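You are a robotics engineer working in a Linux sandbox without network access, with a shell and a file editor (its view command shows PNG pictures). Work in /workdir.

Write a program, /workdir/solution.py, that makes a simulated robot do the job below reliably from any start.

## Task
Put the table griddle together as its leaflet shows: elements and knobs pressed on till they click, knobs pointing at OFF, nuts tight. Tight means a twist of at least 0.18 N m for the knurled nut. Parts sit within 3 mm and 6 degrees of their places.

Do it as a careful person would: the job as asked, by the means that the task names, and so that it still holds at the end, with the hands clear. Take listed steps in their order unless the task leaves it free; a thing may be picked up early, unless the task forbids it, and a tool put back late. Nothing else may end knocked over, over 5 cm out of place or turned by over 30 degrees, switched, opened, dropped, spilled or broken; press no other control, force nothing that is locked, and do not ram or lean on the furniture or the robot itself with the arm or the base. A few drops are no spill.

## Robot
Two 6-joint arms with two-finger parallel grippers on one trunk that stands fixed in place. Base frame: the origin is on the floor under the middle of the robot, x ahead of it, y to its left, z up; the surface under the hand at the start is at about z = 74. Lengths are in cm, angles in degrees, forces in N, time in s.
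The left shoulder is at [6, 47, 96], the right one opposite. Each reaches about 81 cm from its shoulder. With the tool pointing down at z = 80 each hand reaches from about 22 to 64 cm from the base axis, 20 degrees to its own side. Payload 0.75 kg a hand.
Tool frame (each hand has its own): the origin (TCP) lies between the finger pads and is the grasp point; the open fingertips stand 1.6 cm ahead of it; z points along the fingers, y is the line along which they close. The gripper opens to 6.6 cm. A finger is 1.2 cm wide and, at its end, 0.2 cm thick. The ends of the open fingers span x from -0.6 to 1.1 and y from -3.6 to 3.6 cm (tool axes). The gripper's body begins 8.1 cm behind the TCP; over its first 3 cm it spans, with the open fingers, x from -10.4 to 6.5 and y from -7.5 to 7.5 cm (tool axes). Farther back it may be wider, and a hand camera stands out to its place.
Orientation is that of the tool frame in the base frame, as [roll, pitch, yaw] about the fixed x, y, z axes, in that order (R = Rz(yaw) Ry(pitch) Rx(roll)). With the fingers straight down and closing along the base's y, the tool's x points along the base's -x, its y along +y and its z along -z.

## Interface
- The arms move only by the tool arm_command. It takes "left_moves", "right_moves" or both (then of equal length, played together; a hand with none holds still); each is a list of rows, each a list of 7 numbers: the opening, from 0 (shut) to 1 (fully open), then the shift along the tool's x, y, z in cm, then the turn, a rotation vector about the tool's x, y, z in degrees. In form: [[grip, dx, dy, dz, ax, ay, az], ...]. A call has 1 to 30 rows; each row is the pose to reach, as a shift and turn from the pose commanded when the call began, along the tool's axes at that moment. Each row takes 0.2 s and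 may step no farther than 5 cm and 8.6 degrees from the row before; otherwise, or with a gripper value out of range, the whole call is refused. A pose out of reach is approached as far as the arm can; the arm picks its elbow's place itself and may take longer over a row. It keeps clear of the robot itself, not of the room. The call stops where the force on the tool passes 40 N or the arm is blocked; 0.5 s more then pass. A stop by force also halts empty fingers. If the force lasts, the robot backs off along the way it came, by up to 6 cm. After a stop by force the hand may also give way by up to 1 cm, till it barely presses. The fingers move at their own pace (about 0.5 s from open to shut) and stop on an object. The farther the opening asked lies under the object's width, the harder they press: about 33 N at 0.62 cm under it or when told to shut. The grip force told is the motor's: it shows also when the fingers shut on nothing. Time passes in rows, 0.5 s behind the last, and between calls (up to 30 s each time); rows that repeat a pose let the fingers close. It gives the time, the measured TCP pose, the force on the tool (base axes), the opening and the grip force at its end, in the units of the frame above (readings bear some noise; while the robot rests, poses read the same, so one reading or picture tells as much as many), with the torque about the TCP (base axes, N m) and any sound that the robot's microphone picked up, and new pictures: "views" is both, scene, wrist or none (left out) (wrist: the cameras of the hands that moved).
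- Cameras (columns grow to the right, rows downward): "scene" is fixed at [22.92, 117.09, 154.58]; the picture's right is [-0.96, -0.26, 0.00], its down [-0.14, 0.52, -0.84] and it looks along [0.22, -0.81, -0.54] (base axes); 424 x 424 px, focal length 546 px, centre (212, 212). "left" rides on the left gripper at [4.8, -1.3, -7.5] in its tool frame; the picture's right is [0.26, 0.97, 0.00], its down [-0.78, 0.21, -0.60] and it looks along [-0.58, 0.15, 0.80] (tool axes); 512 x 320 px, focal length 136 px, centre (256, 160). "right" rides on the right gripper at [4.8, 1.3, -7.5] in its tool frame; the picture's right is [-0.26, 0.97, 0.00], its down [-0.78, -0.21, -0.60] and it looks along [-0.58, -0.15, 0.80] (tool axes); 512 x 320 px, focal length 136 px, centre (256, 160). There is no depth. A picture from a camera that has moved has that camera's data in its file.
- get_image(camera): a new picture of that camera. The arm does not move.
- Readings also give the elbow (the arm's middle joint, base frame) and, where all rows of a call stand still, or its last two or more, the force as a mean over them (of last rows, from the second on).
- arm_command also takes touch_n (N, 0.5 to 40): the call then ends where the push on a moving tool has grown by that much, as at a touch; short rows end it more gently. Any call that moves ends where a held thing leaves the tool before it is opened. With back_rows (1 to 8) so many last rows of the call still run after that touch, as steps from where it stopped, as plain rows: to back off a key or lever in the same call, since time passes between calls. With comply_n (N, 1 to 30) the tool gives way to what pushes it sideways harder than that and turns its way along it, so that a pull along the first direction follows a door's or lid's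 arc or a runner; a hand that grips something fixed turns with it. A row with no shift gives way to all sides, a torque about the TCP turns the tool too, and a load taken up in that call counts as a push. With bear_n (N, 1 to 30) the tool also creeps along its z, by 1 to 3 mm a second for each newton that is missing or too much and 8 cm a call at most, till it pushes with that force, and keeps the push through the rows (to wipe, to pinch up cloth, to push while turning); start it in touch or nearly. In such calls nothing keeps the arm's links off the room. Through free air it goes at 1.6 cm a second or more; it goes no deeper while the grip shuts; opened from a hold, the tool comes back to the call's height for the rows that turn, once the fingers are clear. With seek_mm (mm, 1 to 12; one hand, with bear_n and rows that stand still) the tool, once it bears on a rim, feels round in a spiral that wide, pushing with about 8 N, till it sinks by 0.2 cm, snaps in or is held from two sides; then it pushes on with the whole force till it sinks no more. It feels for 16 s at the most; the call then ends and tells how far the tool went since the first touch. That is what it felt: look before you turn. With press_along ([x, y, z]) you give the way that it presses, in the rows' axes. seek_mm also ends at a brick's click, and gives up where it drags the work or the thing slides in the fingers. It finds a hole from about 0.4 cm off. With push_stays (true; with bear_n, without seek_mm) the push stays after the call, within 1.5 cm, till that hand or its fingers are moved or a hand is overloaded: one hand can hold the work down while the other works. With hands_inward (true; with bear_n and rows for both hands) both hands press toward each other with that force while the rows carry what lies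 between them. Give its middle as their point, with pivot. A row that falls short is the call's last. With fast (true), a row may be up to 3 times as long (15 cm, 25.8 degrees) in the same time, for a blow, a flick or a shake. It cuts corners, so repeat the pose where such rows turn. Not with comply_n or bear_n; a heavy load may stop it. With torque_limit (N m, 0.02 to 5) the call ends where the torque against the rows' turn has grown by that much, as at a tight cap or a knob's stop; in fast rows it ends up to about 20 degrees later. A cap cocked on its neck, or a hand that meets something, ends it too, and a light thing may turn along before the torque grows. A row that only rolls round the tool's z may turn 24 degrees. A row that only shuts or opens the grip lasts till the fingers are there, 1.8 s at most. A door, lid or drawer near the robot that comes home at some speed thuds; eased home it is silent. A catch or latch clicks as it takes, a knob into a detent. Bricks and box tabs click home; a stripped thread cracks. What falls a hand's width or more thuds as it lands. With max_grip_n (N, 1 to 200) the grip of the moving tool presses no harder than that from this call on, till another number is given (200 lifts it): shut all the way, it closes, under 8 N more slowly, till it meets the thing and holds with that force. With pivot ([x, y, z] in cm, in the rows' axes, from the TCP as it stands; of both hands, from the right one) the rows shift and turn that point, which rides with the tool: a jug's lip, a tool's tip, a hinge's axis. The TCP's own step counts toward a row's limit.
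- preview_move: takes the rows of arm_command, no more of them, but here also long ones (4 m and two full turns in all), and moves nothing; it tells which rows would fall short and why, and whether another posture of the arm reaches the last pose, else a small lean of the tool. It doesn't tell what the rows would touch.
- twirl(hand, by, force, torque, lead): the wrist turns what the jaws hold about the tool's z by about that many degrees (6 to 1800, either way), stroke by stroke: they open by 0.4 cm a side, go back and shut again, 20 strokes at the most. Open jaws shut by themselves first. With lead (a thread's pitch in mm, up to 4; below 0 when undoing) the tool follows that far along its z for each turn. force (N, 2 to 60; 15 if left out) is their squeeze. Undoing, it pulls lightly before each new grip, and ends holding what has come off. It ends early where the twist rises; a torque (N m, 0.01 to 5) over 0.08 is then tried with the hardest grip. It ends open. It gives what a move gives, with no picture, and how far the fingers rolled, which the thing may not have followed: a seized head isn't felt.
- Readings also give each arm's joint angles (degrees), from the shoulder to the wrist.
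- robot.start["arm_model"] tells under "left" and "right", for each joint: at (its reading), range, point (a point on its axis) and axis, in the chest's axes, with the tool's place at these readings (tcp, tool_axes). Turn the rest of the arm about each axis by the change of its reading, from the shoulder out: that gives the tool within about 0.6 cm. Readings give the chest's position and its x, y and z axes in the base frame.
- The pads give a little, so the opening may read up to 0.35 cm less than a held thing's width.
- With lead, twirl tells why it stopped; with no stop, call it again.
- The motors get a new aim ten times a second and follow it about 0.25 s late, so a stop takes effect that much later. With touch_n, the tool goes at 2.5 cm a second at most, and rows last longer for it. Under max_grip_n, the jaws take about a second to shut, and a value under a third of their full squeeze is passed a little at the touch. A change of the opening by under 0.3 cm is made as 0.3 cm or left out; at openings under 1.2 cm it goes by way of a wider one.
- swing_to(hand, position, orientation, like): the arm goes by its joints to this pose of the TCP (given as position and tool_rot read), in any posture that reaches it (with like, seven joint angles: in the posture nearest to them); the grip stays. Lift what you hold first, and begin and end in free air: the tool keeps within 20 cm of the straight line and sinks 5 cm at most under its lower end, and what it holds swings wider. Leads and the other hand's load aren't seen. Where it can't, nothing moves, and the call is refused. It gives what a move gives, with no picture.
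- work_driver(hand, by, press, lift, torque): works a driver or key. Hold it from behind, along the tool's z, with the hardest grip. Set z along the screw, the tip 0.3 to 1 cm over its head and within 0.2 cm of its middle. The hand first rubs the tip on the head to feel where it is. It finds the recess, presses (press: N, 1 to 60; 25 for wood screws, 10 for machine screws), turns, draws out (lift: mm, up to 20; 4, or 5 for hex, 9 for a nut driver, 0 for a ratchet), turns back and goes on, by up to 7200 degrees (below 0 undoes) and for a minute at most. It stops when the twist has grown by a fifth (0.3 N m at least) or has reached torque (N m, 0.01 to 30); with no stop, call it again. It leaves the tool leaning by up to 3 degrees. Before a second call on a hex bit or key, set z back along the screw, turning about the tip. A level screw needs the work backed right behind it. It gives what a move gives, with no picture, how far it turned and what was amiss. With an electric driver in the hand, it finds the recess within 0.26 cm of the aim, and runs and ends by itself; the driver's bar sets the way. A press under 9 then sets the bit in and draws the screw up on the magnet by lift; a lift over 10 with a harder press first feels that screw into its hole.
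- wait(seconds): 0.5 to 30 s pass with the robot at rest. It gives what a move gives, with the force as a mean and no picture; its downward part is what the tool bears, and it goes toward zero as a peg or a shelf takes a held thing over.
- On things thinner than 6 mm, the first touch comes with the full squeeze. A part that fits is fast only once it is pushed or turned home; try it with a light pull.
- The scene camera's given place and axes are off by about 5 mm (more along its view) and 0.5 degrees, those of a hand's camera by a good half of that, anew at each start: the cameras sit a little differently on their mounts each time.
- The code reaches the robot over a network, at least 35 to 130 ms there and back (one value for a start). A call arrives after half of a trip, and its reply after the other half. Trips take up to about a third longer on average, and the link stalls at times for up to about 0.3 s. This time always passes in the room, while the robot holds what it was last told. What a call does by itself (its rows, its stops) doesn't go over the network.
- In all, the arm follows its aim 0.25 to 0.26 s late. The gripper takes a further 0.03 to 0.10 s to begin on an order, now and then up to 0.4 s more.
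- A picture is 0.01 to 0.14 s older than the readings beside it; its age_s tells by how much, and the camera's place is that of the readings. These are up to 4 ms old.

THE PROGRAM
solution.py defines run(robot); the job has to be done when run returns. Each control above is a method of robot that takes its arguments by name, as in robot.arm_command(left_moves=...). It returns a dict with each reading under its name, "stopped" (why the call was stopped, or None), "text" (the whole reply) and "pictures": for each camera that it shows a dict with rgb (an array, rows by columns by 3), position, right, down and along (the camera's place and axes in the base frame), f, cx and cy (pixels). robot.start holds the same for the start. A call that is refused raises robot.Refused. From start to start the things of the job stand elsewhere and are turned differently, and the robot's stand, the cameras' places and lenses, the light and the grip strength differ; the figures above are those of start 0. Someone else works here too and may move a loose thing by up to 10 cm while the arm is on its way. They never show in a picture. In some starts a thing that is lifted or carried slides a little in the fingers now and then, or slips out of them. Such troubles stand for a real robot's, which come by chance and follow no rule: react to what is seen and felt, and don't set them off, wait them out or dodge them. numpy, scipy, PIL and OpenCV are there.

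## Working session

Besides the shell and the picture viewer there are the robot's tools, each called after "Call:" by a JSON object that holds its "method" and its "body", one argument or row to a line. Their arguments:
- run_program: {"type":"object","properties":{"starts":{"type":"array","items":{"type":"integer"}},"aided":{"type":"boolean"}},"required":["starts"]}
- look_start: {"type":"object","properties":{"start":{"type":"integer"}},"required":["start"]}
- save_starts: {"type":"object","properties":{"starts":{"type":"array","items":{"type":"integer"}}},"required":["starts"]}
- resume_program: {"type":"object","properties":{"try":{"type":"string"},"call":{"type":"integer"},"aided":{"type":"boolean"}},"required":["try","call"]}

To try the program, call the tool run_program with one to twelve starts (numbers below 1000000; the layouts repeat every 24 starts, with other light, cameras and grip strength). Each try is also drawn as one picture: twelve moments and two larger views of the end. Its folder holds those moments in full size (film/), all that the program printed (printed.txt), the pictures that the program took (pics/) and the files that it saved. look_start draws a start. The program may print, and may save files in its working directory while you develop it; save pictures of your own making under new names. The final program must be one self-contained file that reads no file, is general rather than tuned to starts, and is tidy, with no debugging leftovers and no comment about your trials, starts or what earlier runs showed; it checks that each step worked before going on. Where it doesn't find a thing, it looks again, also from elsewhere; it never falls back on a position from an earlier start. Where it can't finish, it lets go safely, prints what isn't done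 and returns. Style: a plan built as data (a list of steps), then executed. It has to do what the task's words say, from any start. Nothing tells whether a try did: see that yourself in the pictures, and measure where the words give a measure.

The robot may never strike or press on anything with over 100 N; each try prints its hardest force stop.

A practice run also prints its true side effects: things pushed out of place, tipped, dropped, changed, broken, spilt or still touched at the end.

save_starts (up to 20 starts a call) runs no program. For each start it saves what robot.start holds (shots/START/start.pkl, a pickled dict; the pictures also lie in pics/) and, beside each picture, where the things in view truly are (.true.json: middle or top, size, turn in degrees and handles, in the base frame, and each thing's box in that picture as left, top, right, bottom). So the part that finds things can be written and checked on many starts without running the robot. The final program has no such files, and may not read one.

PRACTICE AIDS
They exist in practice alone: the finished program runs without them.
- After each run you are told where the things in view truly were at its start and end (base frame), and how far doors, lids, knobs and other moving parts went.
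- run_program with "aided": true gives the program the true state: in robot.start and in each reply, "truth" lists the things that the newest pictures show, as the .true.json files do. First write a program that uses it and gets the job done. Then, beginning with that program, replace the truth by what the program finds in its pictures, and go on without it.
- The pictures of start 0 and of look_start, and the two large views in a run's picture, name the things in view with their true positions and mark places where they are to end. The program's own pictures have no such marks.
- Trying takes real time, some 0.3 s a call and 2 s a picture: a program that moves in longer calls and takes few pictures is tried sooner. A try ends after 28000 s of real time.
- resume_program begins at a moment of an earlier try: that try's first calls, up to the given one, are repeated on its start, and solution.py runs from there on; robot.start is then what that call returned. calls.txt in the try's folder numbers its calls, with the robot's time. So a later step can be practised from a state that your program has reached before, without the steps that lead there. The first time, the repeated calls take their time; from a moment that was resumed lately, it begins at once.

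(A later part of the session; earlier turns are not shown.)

```bash
cd /workdir/dev && ls -la . src && wc -l src/* && cat build.py rec.py lib.py mkworlds.py ed.py data.py
```

```text
.:
total 492
drwxr-xr-x 4 agent agent   4096 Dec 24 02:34 .
drwxr-xr-x 8 agent agent   4096 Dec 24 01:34 ..
-rw-r--r-- 1 agent agent   2575 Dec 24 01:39 ba0.py
-rw-r--r-- 1 agent agent   3320 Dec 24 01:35 base0.py
-rw-r--r-- 1 agent agent   3477 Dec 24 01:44 basefit.py
-rw-r--r-- 1 agent agent  21668 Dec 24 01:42 bf0.pkl
-rw-r--r-- 1 agent agent  22213 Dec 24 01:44 bf1.pkl
-rw-r--r-- 1 agent agent  22295 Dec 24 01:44 bf2.pkl
-rw-r--r-- 1 agent agent   1130 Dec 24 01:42 bf2.py
-rw-r--r-- 1 agent agent   1465 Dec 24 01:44 bf3.py
-rw-r--r-- 1 agent agent    559 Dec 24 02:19 build.py
-rw-r--r-- 1 agent agent  11754 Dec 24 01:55 cams0.pkl
-rw-r--r-- 1 agent agent  11788 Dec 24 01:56 cams1.pkl
-rw-r--r-- 1 agent agent   1075 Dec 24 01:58 data.py
-rw-r--r-- 1 agent agent   1934 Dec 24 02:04 det.py
-rw-r--r-- 1 agent agent   2861 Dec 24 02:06 det2.py
-rw-r--r-- 1 agent agent   1626 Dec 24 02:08 det3.py
-rw-r--r-- 1 agent agent   1874 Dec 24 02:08 det4.py
-rw-r--r-- 1 agent agent 110271 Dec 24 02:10 det_24.pkl
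-rw-r--r-- 1 agent agent 110538 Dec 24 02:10 det_6.pkl
-rw-r--r-- 1 agent agent    400 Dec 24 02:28 ed.py
-rw-r--r-- 1 agent agent   2381 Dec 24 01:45 err1.py
-rw-r--r-- 1 agent agent    981 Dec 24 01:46 err2.py
-rw-r--r-- 1 agent agent   1690 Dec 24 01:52 fing.pkl
-rw-r--r-- 1 agent agent   1734 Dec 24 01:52 fing.py
-rw-r--r-- 1 agent agent   9417 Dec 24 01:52 fing2.pkl
-rw-r--r-- 1 agent agent   1961 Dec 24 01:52 fing2.py
-rw-r--r-- 1 agent agent    649 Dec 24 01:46 fr1.py
-rw-r--r-- 1 agent agent   1600 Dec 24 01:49 fr2.py
-rw-r--r-- 1 agent agent   1805 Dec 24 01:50 fr3.py
-rw-r--r-- 1 agent agent   2580 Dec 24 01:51 gba.py
-rw-r--r-- 1 agent agent    700 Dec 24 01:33 kin0.py
-rw-r--r-- 1 agent agent   1359 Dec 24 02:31 lib.py
-rw-r--r-- 1 agent agent    906 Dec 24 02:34 mkworlds.py
-rw-r--r-- 1 agent agent   1156 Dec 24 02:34 o1
-rw-r--r-- 1 agent agent   1156 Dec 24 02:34 o2
-rw-r--r-- 1 agent agent   2478 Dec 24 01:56 parts2.py
-rw-r--r-- 1 agent agent   3496 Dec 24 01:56 parts_ba.py
-rw-r--r-- 1 agent agent   2236 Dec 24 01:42 pba.py
-rw-r--r-- 1 agent agent   1257 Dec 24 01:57 rack_ba.py
-rw-r--r-- 1 agent agent   2170 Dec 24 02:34 rec.py
drwxr-xr-x 2 agent agent   4096 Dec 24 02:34 src
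-rw-r--r-- 1 agent agent    544 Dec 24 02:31 t.py
drwxr-xr-x 2 agent agent   4096 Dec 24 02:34 w
-rw-r--r-- 1 agent agent   2183 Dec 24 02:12 x_block.py
-rw-r--r-- 1 agent agent    983 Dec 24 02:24 x_dith.py
-rw-r--r-- 1 agent agent     92 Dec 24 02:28 x_s.py
-rw-r--r-- 1 agent agent    825 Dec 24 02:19 x_servo.py
-rw-r--r-- 1 agent agent    457 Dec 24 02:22 x_stair.py
-rw-r--r-- 1 agent agent   1468 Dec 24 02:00 x_survey.py

src:
total 136
drwxr-xr-x 2 agent agent  4096 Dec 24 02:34 .
drwxr-xr-x 4 agent agent  4096 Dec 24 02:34 ..
-rw-r--r-- 1 agent agent  2454 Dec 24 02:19 a_geometry.py
-rw-r--r-- 1 agent agent  5470 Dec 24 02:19 b_shape.py
-rw-r--r-- 1 agent agent  3071 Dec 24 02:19 c_hand.py
-rw-r--r-- 1 agent agent  6598 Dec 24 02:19 c_parts.py
-rw-r--r-- 1 agent agent 17693 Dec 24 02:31 d_vision.py
-rw-r--r-- 1 agent agent  4810 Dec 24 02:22 e_kinematics.py
-rw-r--r-- 1 agent agent  8440 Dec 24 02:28 f_arm.py
-rw-r--r-- 1 agent agent  4742 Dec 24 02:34 g_kinds.py
-rw-r--r-- 1 agent agent  6714 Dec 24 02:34 h_world.py
-rw-r--r-- 1 agent agent  8551 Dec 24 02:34 i_planner.py
-rw-r--r-- 1 agent agent 10830 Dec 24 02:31 j_survey.py
-rw-r--r-- 1 agent agent  7911 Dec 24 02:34 k_skills.py
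-rw-r--r-- 1 agent agent 12196 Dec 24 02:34 l_fitter.py
-rw-r--r-- 1 agent agent  1913 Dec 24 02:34 m_plan.py
    98 src/a_geometry.py
   110 src/b_shape.py
    65 src/c_hand.py
   158 src/c_parts.py
   322 src/d_vision.py
    96 src/e_kinematics.py
   172 src/f_arm.py
   100 src/g_kinds.py
   133 src/h_world.py
   155 src/i_planner.py
   188 src/j_survey.py
   155 src/k_skills.py
   239 src/l_fitter.py
    39 src/m_plan.py
  2030 total
"""build.py: dev build with logging; build.py final: tidy build; build.py x.py: dev build + experiment"""
import sys,glob,re
src='\n\n'.join(open(f).read() for f in sorted(glob.glob('/workdir/dev/src/[a-z]_*.py')))
if sys.argv[1:]==['final']: src=''.join(l for l in src.splitlines(True) if not l.rstrip().endswith('#D'))
else: src+='\n\n'+open('/workdir/dev/rec.py').read()+''.join('\n'+(open(a).read() if a.endswith('.py') else a+'\n') for a in sys.argv[1:])
compile(src,'s','exec');open('/workdir/solution.py','w').write(src);print(src.count('\n'),'lines')
import pickle as _pk, time as _time, traceback as _tb, os as _os
np.set_printoptions(precision=2,suppress=True,linewidth=250)
_R=[]
class Rec:
    """records calls; pictures go to the stream as PNG"""
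    def __init__(s,robot,n=0):
        s._r=robot;s.start=robot.start;s.Refused=robot.Refused;s._f=open('calls.pkl','wb');s._n=n;s._log('start',{},robot.start);s.clock=0;s._t=open('log.txt','w');_R[:]=[s]
    def _log(s,n,k,r):
        r=dict(r,n=s._n);r['pictures']={c:dict(p,rgb=cv2.imencode('.png',np.asarray(p['rgb']))[1]) for c,p in (r.get('pictures') or {}).items()}
        _pk.dump((n,k,r),s._f);s._f.flush()
    def __reduce__(s): return (int,())
    def __getattr__(s,n):
        if n.startswith('__'): raise AttributeError(n)
        def f(**k):
            try: r=getattr(s._r,n)(**k)
            except Exception as e: s._n+=1;note(0,'REFUSED',n,e);raise
            s._n+=1;s.clock=r.get('clock',s.clock);s._log(n,k,r)
            extra=[l for l in r.get('text','').split('\n') if l.strip() and not l.startswith(('clock','left_','right_','chest','left joints','right joints'))] if n!='get_image' else []
            if r.get('stopped') or extra: note(1,'SAID',n,r.get('stopped') or '',extra)
            return r
        return f
def note(level,*a):
    a=[round(float(x),2) if isinstance(x,(float,np.floating)) else x for x in a]
    if _R: s=_R[0];print(level,f'[{s._n} {s.clock:.0f}s]',*a,file=s._t,flush=True)
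    elif level<=globals().get('LEVEL',1): print(*a)
def keep(what,**k):
    if _R: _pk.dump(('data:'+what,k,{'n':_R[0]._n}),_R[0]._f)
class _P(_pk.Pickler):
    def persistent_id(s,o):
        if isinstance(o,type) and globals().get(o.__name__) is o: return o.__name__
class _U(_pk.Unpickler):
    def persistent_load(s,n): return globals()[n]
def checkpoint(worker,step):
    note(0,'== step',step,'cpu',_time.process_time())
    _P(open(f'state_{step}.pkl','wb')).dump((worker,step,_R[0]._n))
def restore(path): return _U(open(path,'rb')).load()
def resume(robot,path):
    w,step,n=restore(path);robot._n=n;w.robot=robot
    for a in w.arms: a.robot=robot;a.read(robot.start) if a.hand+'_position' in robot.start else 0
    return w,step
import os,glob
os.environ['OMP_NUM_THREADS']=os.environ['OPENBLAS_NUM_THREADS']='1'
for _f in sorted(glob.glob('/workdir/dev/src/[a-y]_*.py')): exec(compile(open(_f).read(),_f,'exec'))
exec(open("/workdir/dev/rec.py").read())
from data import *
import time
np.set_printoptions(precision=2,suppress=True,linewidth=170)
def draw(pic,items,scale=3,crop=None,gamma=.8):
    im=cv2.resize((255*np.minimum(pic.rgb/255,1)**gamma).astype(np.uint8),None,fx=scale,fy=scale,interpolation=cv2.INTER_CUBIC)
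    for it in items:
        o=Outline(pic,*it)
        for p,t in zip(o.pixels,o.tones):
            x,y=(p*scale-.5).astype(int); im[y:y+2,x:x+2]=(0,255,0) if t==0 else (255,0,0) if t<0 else (0,128,255)
    if crop is not None: x0,y0,x1,y1=[int(max(0,c)*scale) for c in crop]; im=im[y0:y1,x0:x1]
    return im
class Replay:
    """moves return the readings that went with the next recorded picture"""
    def __init__(s,run):
        L=calls(run);fix=lambda r:dict(r,pictures={c:dec(p) for c,p in r.get('pictures',{}).items()})
        s.start=fix(L[0][2]);s.seq=[];last=s.start;s._n=0;s.fix=fix
        for n,k,r in L[1:]:
            if n=='get_image': s.seq.append((last,r))
            elif 'clock' in r: last=r
    def get_image(s,camera): r=s.seq.pop(0)[1];s._n=r['n'];return s.fix(r)
    def arm_command(s,**k): return s.seq[0][0]
    swing_to=arm_command
from gba import *
import lib,sys
from lib import _P
for s in sys.argv[1:]:
    if 12<=int(s)<=15: w=Surveyor(Replay(f'013_start{s}'));w.close_looks=None
    else:
        R=Replay(f'007_start{s}');q=R.seq;R.seq=[q[0],q[3],q[3],q[1],q[2],q[2],q[4]];w=Surveyor(R)
        rest={h:[e for e in q[5:] if h in e[1]['pictures']] for h in HANDS}
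        def view(arm,*a,R=R,rest=rest):
            if rest[arm.hand]: R.seq=[rest[arm.hand].pop(0)];arm.read(R.seq[0][0]);return arm.picture()
        w.view=view;w.close_looks=None
    lib.LEVEL=-1
    try: w.survey()
    except Exception as e: print(s,repr(e),[t.name for t in w.world.things][-1]);continue
    w.robot=None
    for a in w.arms: a.robot=None
    _P(open(f'/workdir/dev/w/{s}.pkl','wb')).dump(w);print(s,len(w.world.things),[round(yaw_of(t.pose)) for t in w.world.things if t.name in('rack','leaflet')],(w.world.things[1].pose-w.world.corner)[:2,3])
def sub(f,a,b):
    f='/workdir/dev/src/'+f;s=open(f).read(); assert s.count(a)==1,(f,a,s.count(a)); open(f,'w').write(s.replace(a,b))
def cut(f,a,z,b):
    """replace from the start of a up to (not including) z; z None: to the end"""
    f='/workdir/dev/src/'+f;s=open(f).read(); assert s.count(a)==1,(f,a,s.count(a)); i=s.index(a);j=s.index(z,i+1) if z else len(s);open(f,'w').write(s[:i]+b+s[j:])
import pickle,cv2,numpy as np,functools
@functools.lru_cache(None)
def pics(run):
    L=pickle.load(open(f'/workdir/runs/{run}/log.pkl','rb'))
    return [dict(p,cam=c,reply=r) for n,k,r in L[1:] for c,p in r.get('pictures',{}).items()]
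def sheet(ims,cols,scale=1,out='/workdir/v/a.png',labels=None):
    ims=[cv2.resize(np.ascontiguousarray(i[:,:,::-1]),None,fx=scale,fy=scale,interpolation=cv2.INTER_CUBIC if scale>=1 else cv2.INTER_AREA) for i in ims]
    H=max(i.shape[0] for i in ims);W=max(i.shape[1] for i in ims);rows=(len(ims)+cols-1)//cols
    M=np.zeros((H*rows,W*cols,3),np.uint8)
    for k,i in enumerate(ims):
        cv2.putText(i,str(labels[k] if labels is not None else k),(3,16),0,.55,(0,255,255),1)
        M[k//cols*H:k//cols*H+i.shape[0],k%cols*W:k%cols*W+i.shape[1]]=i
    cv2.imwrite(out,M)
@functools.lru_cache(4)
def calls(run):
    f=open(f'/workdir/runs/{run}/calls.pkl','rb');L=[]
    while 1:
        try: L.append(pickle.load(f))
        except (EOFError,pickle.UnpicklingError): return L
def dec(p): return dict(p,rgb=cv2.imdecode(p['rgb'],1))
```

```bash
cd /workdir/dev/src && cat a_geometry.py b_shape.py c_hand.py c_parts.py
```

```text
import itertools
from dataclasses import dataclass, field

import cv2
import numpy as np
from scipy.spatial.transform import Rotation

cv2.setNumThreads(1)

# --------------------------------------------------------------------------------------
# Geometry. Poses are 4x4 matrices, lengths are in cm and angles in degrees.
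# --------------------------------------------------------------------------------------

RAD = np.pi / 180
UP = np.array([0.0, 0.0, 1.0])


def unit(v):
    v = np.asarray(v, float)
    return v / (np.linalg.norm(v, axis=-1, keepdims=True) + 1e-12)


def norm(v):
    return float(np.linalg.norm(v))


def wrap(angle, period=360.0):
    return (angle + period / 2) % period - period / 2


def shift(x=0.0, y=0.0, z=0.0):
    pose = np.eye(4)
    pose[:3, 3] = x, y, z
    return pose


def turn(x=0.0, y=0.0, z=0.0):
    """The pose that turns by a rotation vector."""
    pose = np.eye(4)
    pose[:3, :3] = cv2.Rodrigues(np.array([x, y, z], float) * RAD)[0]
    return pose


def flat_pose(x, y, z, yaw):
    return shift(x, y, z) @ turn(z=yaw)


def raised(pose, height):
    return shift(z=height) @ pose


def inverse(pose):
    out = np.eye(4)
    out[:3, :3] = pose[:3, :3].T
    out[:3, 3] = -pose[:3, :3].T @ pose[:3, 3]
    return out


def from_twist(twist):
    """The pose for a shift and a rotation vector, given as six numbers."""
    pose = turn(*twist[3:])
    pose[:3, 3] = twist[:3]
    return pose


def to_twist(pose):
    return np.r_[pose[:3, 3], Rotation.from_matrix(pose[:3, :3]).as_rotvec(degrees=True)]


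def carry(pose, points):
    """Points given in a pose's own frame, in the frame that the pose is given in."""
    return np.asarray(points, float) @ pose[:3, :3].T + pose[:3, 3]


def yaw_of(pose):
    return np.arctan2(pose[1, 0] - pose[0, 1], pose[0, 0] + pose[1, 1]) / RAD


def tilt_of(pose):
    return np.arccos(np.clip(pose[2, 2], -1, 1)) / RAD


def adjoint(pose):
    """Maps a small twist in a pose's own frame to the frame that the pose is given in."""
    rot, out = pose[:3, :3], np.zeros((6, 6))
    out[:3, :3] = out[3:, 3:] = rot
    out[:3, 3:] = np.cross(pose[:3, 3], rot.T).T * RAD
    return out


def spread(*sigmas):
    return np.diag(np.square(np.array(sigmas, float)))


def moved_spread(pose, covariance):
    """The covariance of a twist in a pose's own frame, in the frame that it is given in."""
    mapping = adjoint(pose)
    return mapping @ covariance @ mapping.T
# --------------------------------------------------------------------------------------
# Shapes: the edges that a thing shows in a picture, and the solids that hide them.
# --------------------------------------------------------------------------------------

DARK, EITHER, BRIGHT = -1, 0, 1


class Shape:
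    """Edge samples and solids. An edge's tone says how its inner (left) side looks."""

    def __init__(self, tone=EITHER, step=0.25):
        self.tone, self.step = tone, step
        self.samples = np.zeros((0, 9))
        self.boxes = np.zeros((0, 2, 3))
        self.cylinders = []

    def add(self, points, tangents, tone, weight, radius=0.0):
        rest = np.tile([radius, tone, weight], (len(points), 1))
        tangents = np.broadcast_to(unit(tangents), points.shape)
        self.samples = np.vstack([self.samples, np.hstack([points, tangents, rest])])

    def line(self, a, b, tone=EITHER, weight=1.0, radius=0.0):
        a, b = np.array(a, float), np.array(b, float)
        count = max(1, int(norm(b - a) / self.step + 0.27))
        along = (np.arange(count)[:, None] + 0.8) / (count + 0.6)
        self.add(a + along * (b - a), b - a, tone, weight, radius)

    def rect(self, x0, x1, y0, y1, z, tone=EITHER, weight=1.0):
        corners = [(x0, y0, z), (x1, y0, z), (x1, y1, z), (x0, y1, z)]
        for k in range(4):
            self.line(corners[k - 1], corners[k], tone, weight)

    def ring(self, x, y, z, radius, tone=EITHER, weight=1.0):
        count = max(10, int(2 * np.pi * radius / self.step))
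        angle = np.arange(count) * 2 * np.pi / count
        cos, sin = np.cos(angle), np.sin(angle)
        points = np.c_[x + radius * cos, y + radius * sin, np.full(count, z)]
        self.add(points, np.c_[-sin, cos, 0 * cos], tone, weight)

    def tube(self, a, b, radius, tone=EITHER, weight=1.0):
        self.line(a, b, tone, weight, radius)
        self.line(b, a, tone, weight, radius)

    def solid(self, x0, x1, y0, y1, z0, z1):
        box = np.sort([[x0, y0, z0], [x1, y1, z1]], axis=0)
        self.boxes = np.concatenate([self.boxes, box[None]])

    def box(self, x0, x1, y0, y1, z0, z1, foot=0.5):
        self.solid(x0, x1, y0, y1, z0, z1)
        self.rect(x0, x1, y0, y1, z1)
        if foot:
            self.rect(x0, x1, y0, y1, z0, weight=foot)
        for x, y in itertools.product((x0, x1), (y0, y1)):
            self.line((x, y, z0), (x, y, z1))

    def cylinder(self, x, y, radius, z0, z1, tone=EITHER, weight=1.0, foot=0.5):
        self.cylinders.append((x, y, radius, z0, z1))
        self.ring(x, y, z1, radius, weight=weight)
        if foot:
            self.ring(x, y, z0, radius, tone, weight * foot)
        self.tube((x, y, z0), (x, y, z1), radius, tone, weight)

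    def hulls(self):
        """The corners of each solid."""
        circle = np.exp(np.arange(12) * 1j * np.pi / 6)
        return ([np.array(list(itertools.product(*box.T))) for box in self.boxes]
                + [np.array([(x + radius * c.real, y + radius * c.imag, z)
                             for c in circle for z in heights])
                   for x, y, radius, *heights in self.cylinders])

    def hides(self, eye, points, margin=-0.015, reach=1.0):
        """Whether the solids, grown by a margin, cut the sight lines from eye to points."""
        rays = (points - eye + 1e-7).astype(np.float32)
        hidden = np.zeros(len(points), bool)
        if len(self.boxes):
            low = (self.boxes[:, 0] - margin - eye).astype(np.float32)
            high = (self.boxes[:, 1] + margin - eye).astype(np.float32)
            enter, leave = np.float32(0), np.float32(reach)
            for k in range(3):
                a, b = low[:, k, None] / rays[:, k], high[:, k, None] / rays[:, k]
                enter = np.maximum(enter, np.minimum(a, b))
                leave = np.minimum(leave, np.maximum(a, b))
            hidden |= (enter < leave).any(axis=0)
        for x, y, radius, z0, z1 in self.cylinders:
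            start = eye[:2] - (x, y)
            length = (rays[:, :2] ** 2).sum(axis=1) + 1e-9
            middle = -(rays[:, :2] @ start) / length
            half = middle ** 2 - (start @ start - (radius + margin) ** 2) / length
            half = np.sqrt(np.maximum(half, 0))
            a, b = (z0 - margin - eye[2]) / rays[:, 2], (z1 + margin - eye[2]) / rays[:, 2]
            enter = np.maximum(np.maximum(middle - half, np.minimum(a, b)), 0)
            hidden |= enter < np.minimum(np.minimum(middle + half, np.maximum(a, b)), reach)
        return hidden

    def seen_from(self, eye, tone):
        """Points, tangents, tones and weights of the edges in sight, and which are outline."""
        points, tangents = self.samples[:, :3], self.samples[:, 3:6]
        radii, tones, weights = self.samples[:, 6:].T
        left = unit(np.cross(eye - points, tangents))
        points = points - left * radii[:, None]
        keep = ~self.hides(eye, points)
        points, tangents, left = points[keep], tangents[keep], left[keep]
        tones, weights = tones[keep], weights[keep]
        if self.tone == EITHER:
            return points, tangents, tones, weights
        side = (self.hides(eye, points + 0.07 * left, 0, 9).astype(int)
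                - self.hides(eye, points - 0.07 * left, 0, 9))
        crease = (side == 0) & (tones == EITHER)
        tones = np.where(tones == EITHER, side * tone, tones)
        return points, tangents, tones, np.where(crease, 0.5, 1.0) * weights
# --------------------------------------------------------------------------------------
# The gripper's own shape, in the tool frame.
# --------------------------------------------------------------------------------------

TIP, OPEN = 1.55, 6.6
BITE = np.array([0.25, 0.0, 1.0])
DOWN = turn(y=180)
BODY_POINTS = np.array([(x, y, z) for x in np.linspace(-10.4, 6.5, 10)
                        for y in np.linspace(-7.5, 7.5, 9) for z in (-8.1, -11.0)
                        if z > -9 or not -10 < x < 6])


def on_finger(side, width, points):
    """Tool frame points from (x, distance behind the finger's inner face, z)."""
    x, depth, z = np.array(points, float).T
    return np.c_[x, side * (width / 2 + 0.162 - 0.1 * z + depth), z]


def finger_points(width):
    """Points on the outside of both fingers."""
    points = []
    for back in (0, 0.5, 1.0, 1.6, 2.3, 3.1, 4.0, 5.2, 6.7):
        depth = np.interp(back, (0, 1, 2, 3, 4.5, 7), (0.2, 0.55, 0.9, 1.2, 1.75, 2.9))
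        low, high = min(-0.07 - 0.36 * back, -0.6), 3.0 if back > 6 else 0.9 + 0.2 * back
        points += [(x, d, TIP - back) for x in (low, high) for d in (0, depth)]
        points.append(((low + high) / 2, depth, TIP - back))
    return np.vstack([on_finger(side, width, points) for side in (-1, 1)])


def finger_shape(width, sides=(-1, 1)):
    """The finger edges that the hand's camera sees; of the given sides, the inner face too."""
    shape = Shape(step=0.2)
    for side in (-1, 1):
        edges = [((0.95, 0.289, 1.3), (1.81, 1.71, -2.95), DARK, 1)]
        if side in sides:
            edges += [((-2.59, 0, -5.45), (-0.07, 0, TIP), DARK, 1),
                      ((-0.07, 0, TIP), (0.8, 0, TIP), DARK, 2),
                      ((0.286, 0, -0.224), (-1.873, 0, -6.25), EITHER, 1),
                      ((0.286, 0, -0.224), (1.24, 0, -4.95), EITHER, 1)]
        for a, b, tone, weight in edges:
            shape.line(*on_finger(side, width, (a, b)[::-side]), tone, weight)
    return shape


FINGER_HULLS = (
    [(-0.07, 0, TIP), (0.9, 0, TIP), (0.9, 0.22, TIP), (-2.8, 0, -6), (2.4, 0, -6),
     (2.43, 2.73, -6), (-2.0, 2.73, -6)],
    [(x, depth, z) for depth in (0, 2.9) for x, z in
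     ((1.95, -3.7), (2.8, -4.7), (3.0, -5.2), (2.9, -6.0), (2.7, -9), (-2, -9), (-2.6, -5.5))])


def finger_mask(picture, mount, width):
    """The pixels that the fingers cover."""
    mask = np.zeros(picture.covered.shape, np.uint8)
    for side, hull in itertools.product((-1, 1), FINGER_HULLS):
        pixels = picture.project(carry(inverse(mount), on_finger(side, width, hull)))
        cv2.fillConvexPoly(mask, cv2.convexHull(pixels.astype(np.int32)), 1)
    return cv2.dilate(mask, np.ones((5, 5), np.uint8)) > 0


def finger_fit(picture, mount, width, sigma):
    """Fits the tool's pose in its camera's frame to the fingers in the picture."""
    sides = (-1, 1) if width > 5 else (-np.sign(mount[1, 3]),)
    doubt = moved_spread(mount, spread(0.2, 0.2, 0.45, 0.2, 0.2, 0.2)) * sigma ** 2
    return locate(picture, finger_shape(width, sides), inverse(mount), doubt)
# --------------------------------------------------------------------------------------
# The griddle's parts. Each has its origin under its middle; the base's y runs to its rear.
# --------------------------------------------------------------------------------------

TABLE = 74.0
DECK, LEDGE, FLOOR, BRACKET = 5.9, 5.3, 2.35, 4.5
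BAY, MIDDLE, STUD = 6.305, 2.05, 16.0
SPINDLES = ((2.1, -7.55), (-3.7, -7.55), (-9.5, -7.55))


def base_shape():
    shape = Shape(step=0.3)
    shape.rect(-14.1, 14.1, -9.85, 9.85, DECK)
    shape.rect(-14.1, 14.1, -9.85, 9.85, 1.7, BRIGHT)
    shape.rect(-12.6, 12.6, -4.255, 8.35, DECK)
    shape.rect(-12.6, 12.6, -3.65, 6.745, FLOOR, weight=0.5)
    shape.rect(-12.58, 12.58, 8.93, 9.28, DECK, DARK)
    shape.rect(7.31, 12.67, -8.845, -5.245, DECK)
    shape.rect(7.31, 12.67, -8.845, -5.245, 4.5, weight=0.5)
    for solid in ((-14.1, 14.1, -9.85, 9.85, 1.7, FLOOR), (-14.1, 14.1, -9.85, -4.255, 1.7, 4.5),
                  (-14.1, 7.31, -9.85, -4.255, 1.7, DECK), (6, 14.1, -9.85, -8.845, 1.7, DECK),
                  (6, 14.1, -5.245, -4.255, 1.7, DECK), (12.67, 14.1, -9.85, -4.255, 1.7, DECK),
                  (-14.1, 14.1, 8.35, 9.85, 1.7, DECK), (-14.1, 14.1, 6.745, 9.85, 1.7, LEDGE),
                  (-14.1, 14.1, -4.8, -3.65, 1.7, LEDGE), (-0.107, 0.107, -4.255, 8.35, 1.7, 5.84)):
        shape.solid(*solid)
    for y in (-3.65, 6.745):
        shape.line((-12.6, y, LEDGE), (12.6, y, LEDGE))
    for side in (-1, 1):
        bay = side * BAY
        shape.solid(side * 12.6, side * 14.1, -5.0, 9.85, 1.7, DECK)
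        shape.line((side * 0.107, -4.255, 5.84), (side * 0.107, 8.35, 5.84))
        shape.rect(*sorted((side * 13.17, side * 13.54)), -4.02, 8.12, DECK, DARK)
        shape.rect(bay - 3.65, bay + 3.65, -2.5, -0.68, 2.6, weight=0.3)
        shape.rect(bay - 3.83, bay + 3.83, -2.69, -0.49, 2.6, weight=0.3)
        shape.box(bay - 1.88, bay + 1.88, 4.06, 6.23, FLOOR, 3.5)
        shape.rect(bay - 0.35, bay + 0.35, 7.2, 7.9, LEDGE, DARK, 2)
        for end in (-1, 1):
            shape.cylinder(bay + end * 0.9, 5.155, 0.23, 3.5, 4.15, DARK, 0.6, 1)
            shape.cylinder(side * STUD, MIDDLE + end * 3.2, 0.29, BRACKET, 5.2, weight=0.5)
        shape.cylinder(side * STUD, MIDDLE, 0.3, BRACKET, 7.0, weight=0.5)
        shape.solid(side * 14.1, side * 17.55, -2.7, 6.8, 4.2, BRACKET)
        shape.line((side * 17.55, -2.7, BRACKET), (side * 17.55, 6.8, BRACKET))
        for y in (-2.7, 6.8):
            shape.line((side * 14.1, y, BRACKET), (side * 17.55, y, BRACKET))
    for x, y in SPINDLES:
        shape.ring(x, y, 6.0, 0.915, DARK, 2)
        shape.rect(x - 0.13, x + 0.13, -5.7, -5.2, DECK, DARK)
        shape.cylinder(x, y, 0.3, DECK, 6.88, weight=0.5)
    return shape


def slab_shape(x, y, height, tone=EITHER, holes=(), hole_tone=EITHER, step=0.25):
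    shape = Shape(tone, step)
    shape.box(-x, x, -y, y, 0, height, foot=1 if tone else 0.5)
    for hole in holes:
        shape.ring(0, hole, height, 0.345, hole_tone, 1.5)
    return shape


def plate_shape(ribbed):
    shape = slab_shape(6.145, 6.225, 0.58, DARK, (5.52,), step=0.3)
    shape.box(-1.68, 1.68, -5.98, -5.4, 0.58, 2.6)
    for x in np.arange(-4, 5) * 1.263 if ribbed else ():
        shape.tube((x, -4.2, 0.66), (x, 4.2, 0.66), 0.08, weight=0.1)
    return shape


def element_shape():
    """The origin is under the middle of the plug."""
    shape = slab_shape(1.8, 0.98, 1.47, DARK, step=0.3)
    corners = np.array([(1.305, -0.98), (1.305, -2.016), (4.016, -2.016), (4.016, -8.043),
                        (1.406, -8.043), (1.406, -3.824), (0, -3.824)])
    path = [corners[0]]
    for a, b, c, radius in zip(corners, corners[1:], corners[2:], (0.54,) + 4 * (0.854,)):
        path += [b + radius * (unit(a - b) * (1 - np.sin(angle)) + unit(c - b) * (1 - np.cos(angle)))
                 for angle in np.linspace(0, np.pi / 2, 4)]
    for side in (-1, 1):
        shape.ring(side * 0.9, 0, 1.47, 0.274)
        for a, b in zip(path, path[1:] + [corners[-1]]):
            shape.tube((side * a[0], a[1], 0.317), (side * b[0], b[1], 0.317), 0.3, DARK, 0.6)
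        for a, b in zip(corners, corners[1:]):
            grow = 0.2 - 0.6 * np.abs(unit(b - a))
            low, high = np.minimum(a, b) - grow, np.maximum(a, b) + grow
            shape.solid(side * low[0], side * high[0], low[1], high[1], 0.12, 0.52)
    return shape


def pin_shape():
    shape = Shape(step=0.15)
    shape.cylinder(0, 0, 0.78, 1.85, 3.07, foot=1)
    shape.cylinder(0, 0, 0.27, 0.1, 1.85, weight=0.4)
    return shape


def nut_shape():
    shape = Shape(step=0.2)
    shape.cylinder(0, 0, 1.27, 0, 1.3)
    shape.ring(0, 0, 1.3, 0.304, DARK, 2)
    return shape


def guard_shape(half):
    shape = Shape(step=0.3)
    shape.solid(-half, half, -0.13, 0.13, 0, 6.2)
    for side in (-1, 1):
        ends = np.array([(side * (half - 0.8), side * 0.135, 6.2),
                         (side * (0.8 - half), side * 0.135, 6.2)])
        shape.line(*ends, BRIGHT)
        shape.line(*(ends * (1, 1, 0)))
        for x in (-half, half):
            shape.line((x, side * 0.135, 0.3), (x, side * 0.135, 5.4))
    return shape


def cup_shape():
    shape = slab_shape(2.6, 1.7, 2.8, DARK, step=0.2)
    shape.rect(-2.34, 2.34, -1.44, 1.44, 2.8)
    return shape


def knob_shape():
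    """The pointer lies along y."""
    shape = Shape(DARK, 0.2)
    shape.cylinder(0, 0, 1.7, 0, 0.9, foot=1)
    shape.box(-0.45, 0.45, -1.565, 1.565, 0.9, 2.33)
    shape.rect(-0.157, 0.157, 0.27, 1.47, 2.4, BRIGHT, 2)
    return shape


RACK_SLOTS = (("long guard", 0.0, 1.6), ("short guard", -7.7, -1.6), ("short guard", 7.7, -1.6))


def rack_shape():
    """The wooden rack, with the top edges of the guards that stand in it."""
    shape = slab_shape(14.33, 2.98, 2.03, step=0.4)
    for name, x, y in RACK_SLOTS:
        half = 11.7 if name == "long guard" else 5.2
        shape.tube((x - half, y, 6.75), (x + half, y, 6.75), 0.14, BRIGHT, 0.5)
    return shape


def leaflet_shape():
    """The stand that holds the leaflet; it leans back along x."""
    shape = Shape(step=1.0)
    corners = [(0, -21, 0), (15, -21, 26), (15, 21, 26), (0, 21, 0)]
    for k in range(4):
        shape.line(corners[k - 1], corners[k])
    for x in range(0, 15, 3):
        shape.solid(x + 0.2, x + 3.2, -20.8, 20.8, 0, (x + 0.1) * 26 / 15)
    return shape


def table_shape():
    """The table's front edge and left end, from the corner where they meet."""
    shape = Shape(step=1.0)
    shape.line((0, 0, 0), (0, -80, 0))
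    shape.line((50, 0, 0), (0, 0, 0))
    return shape
```

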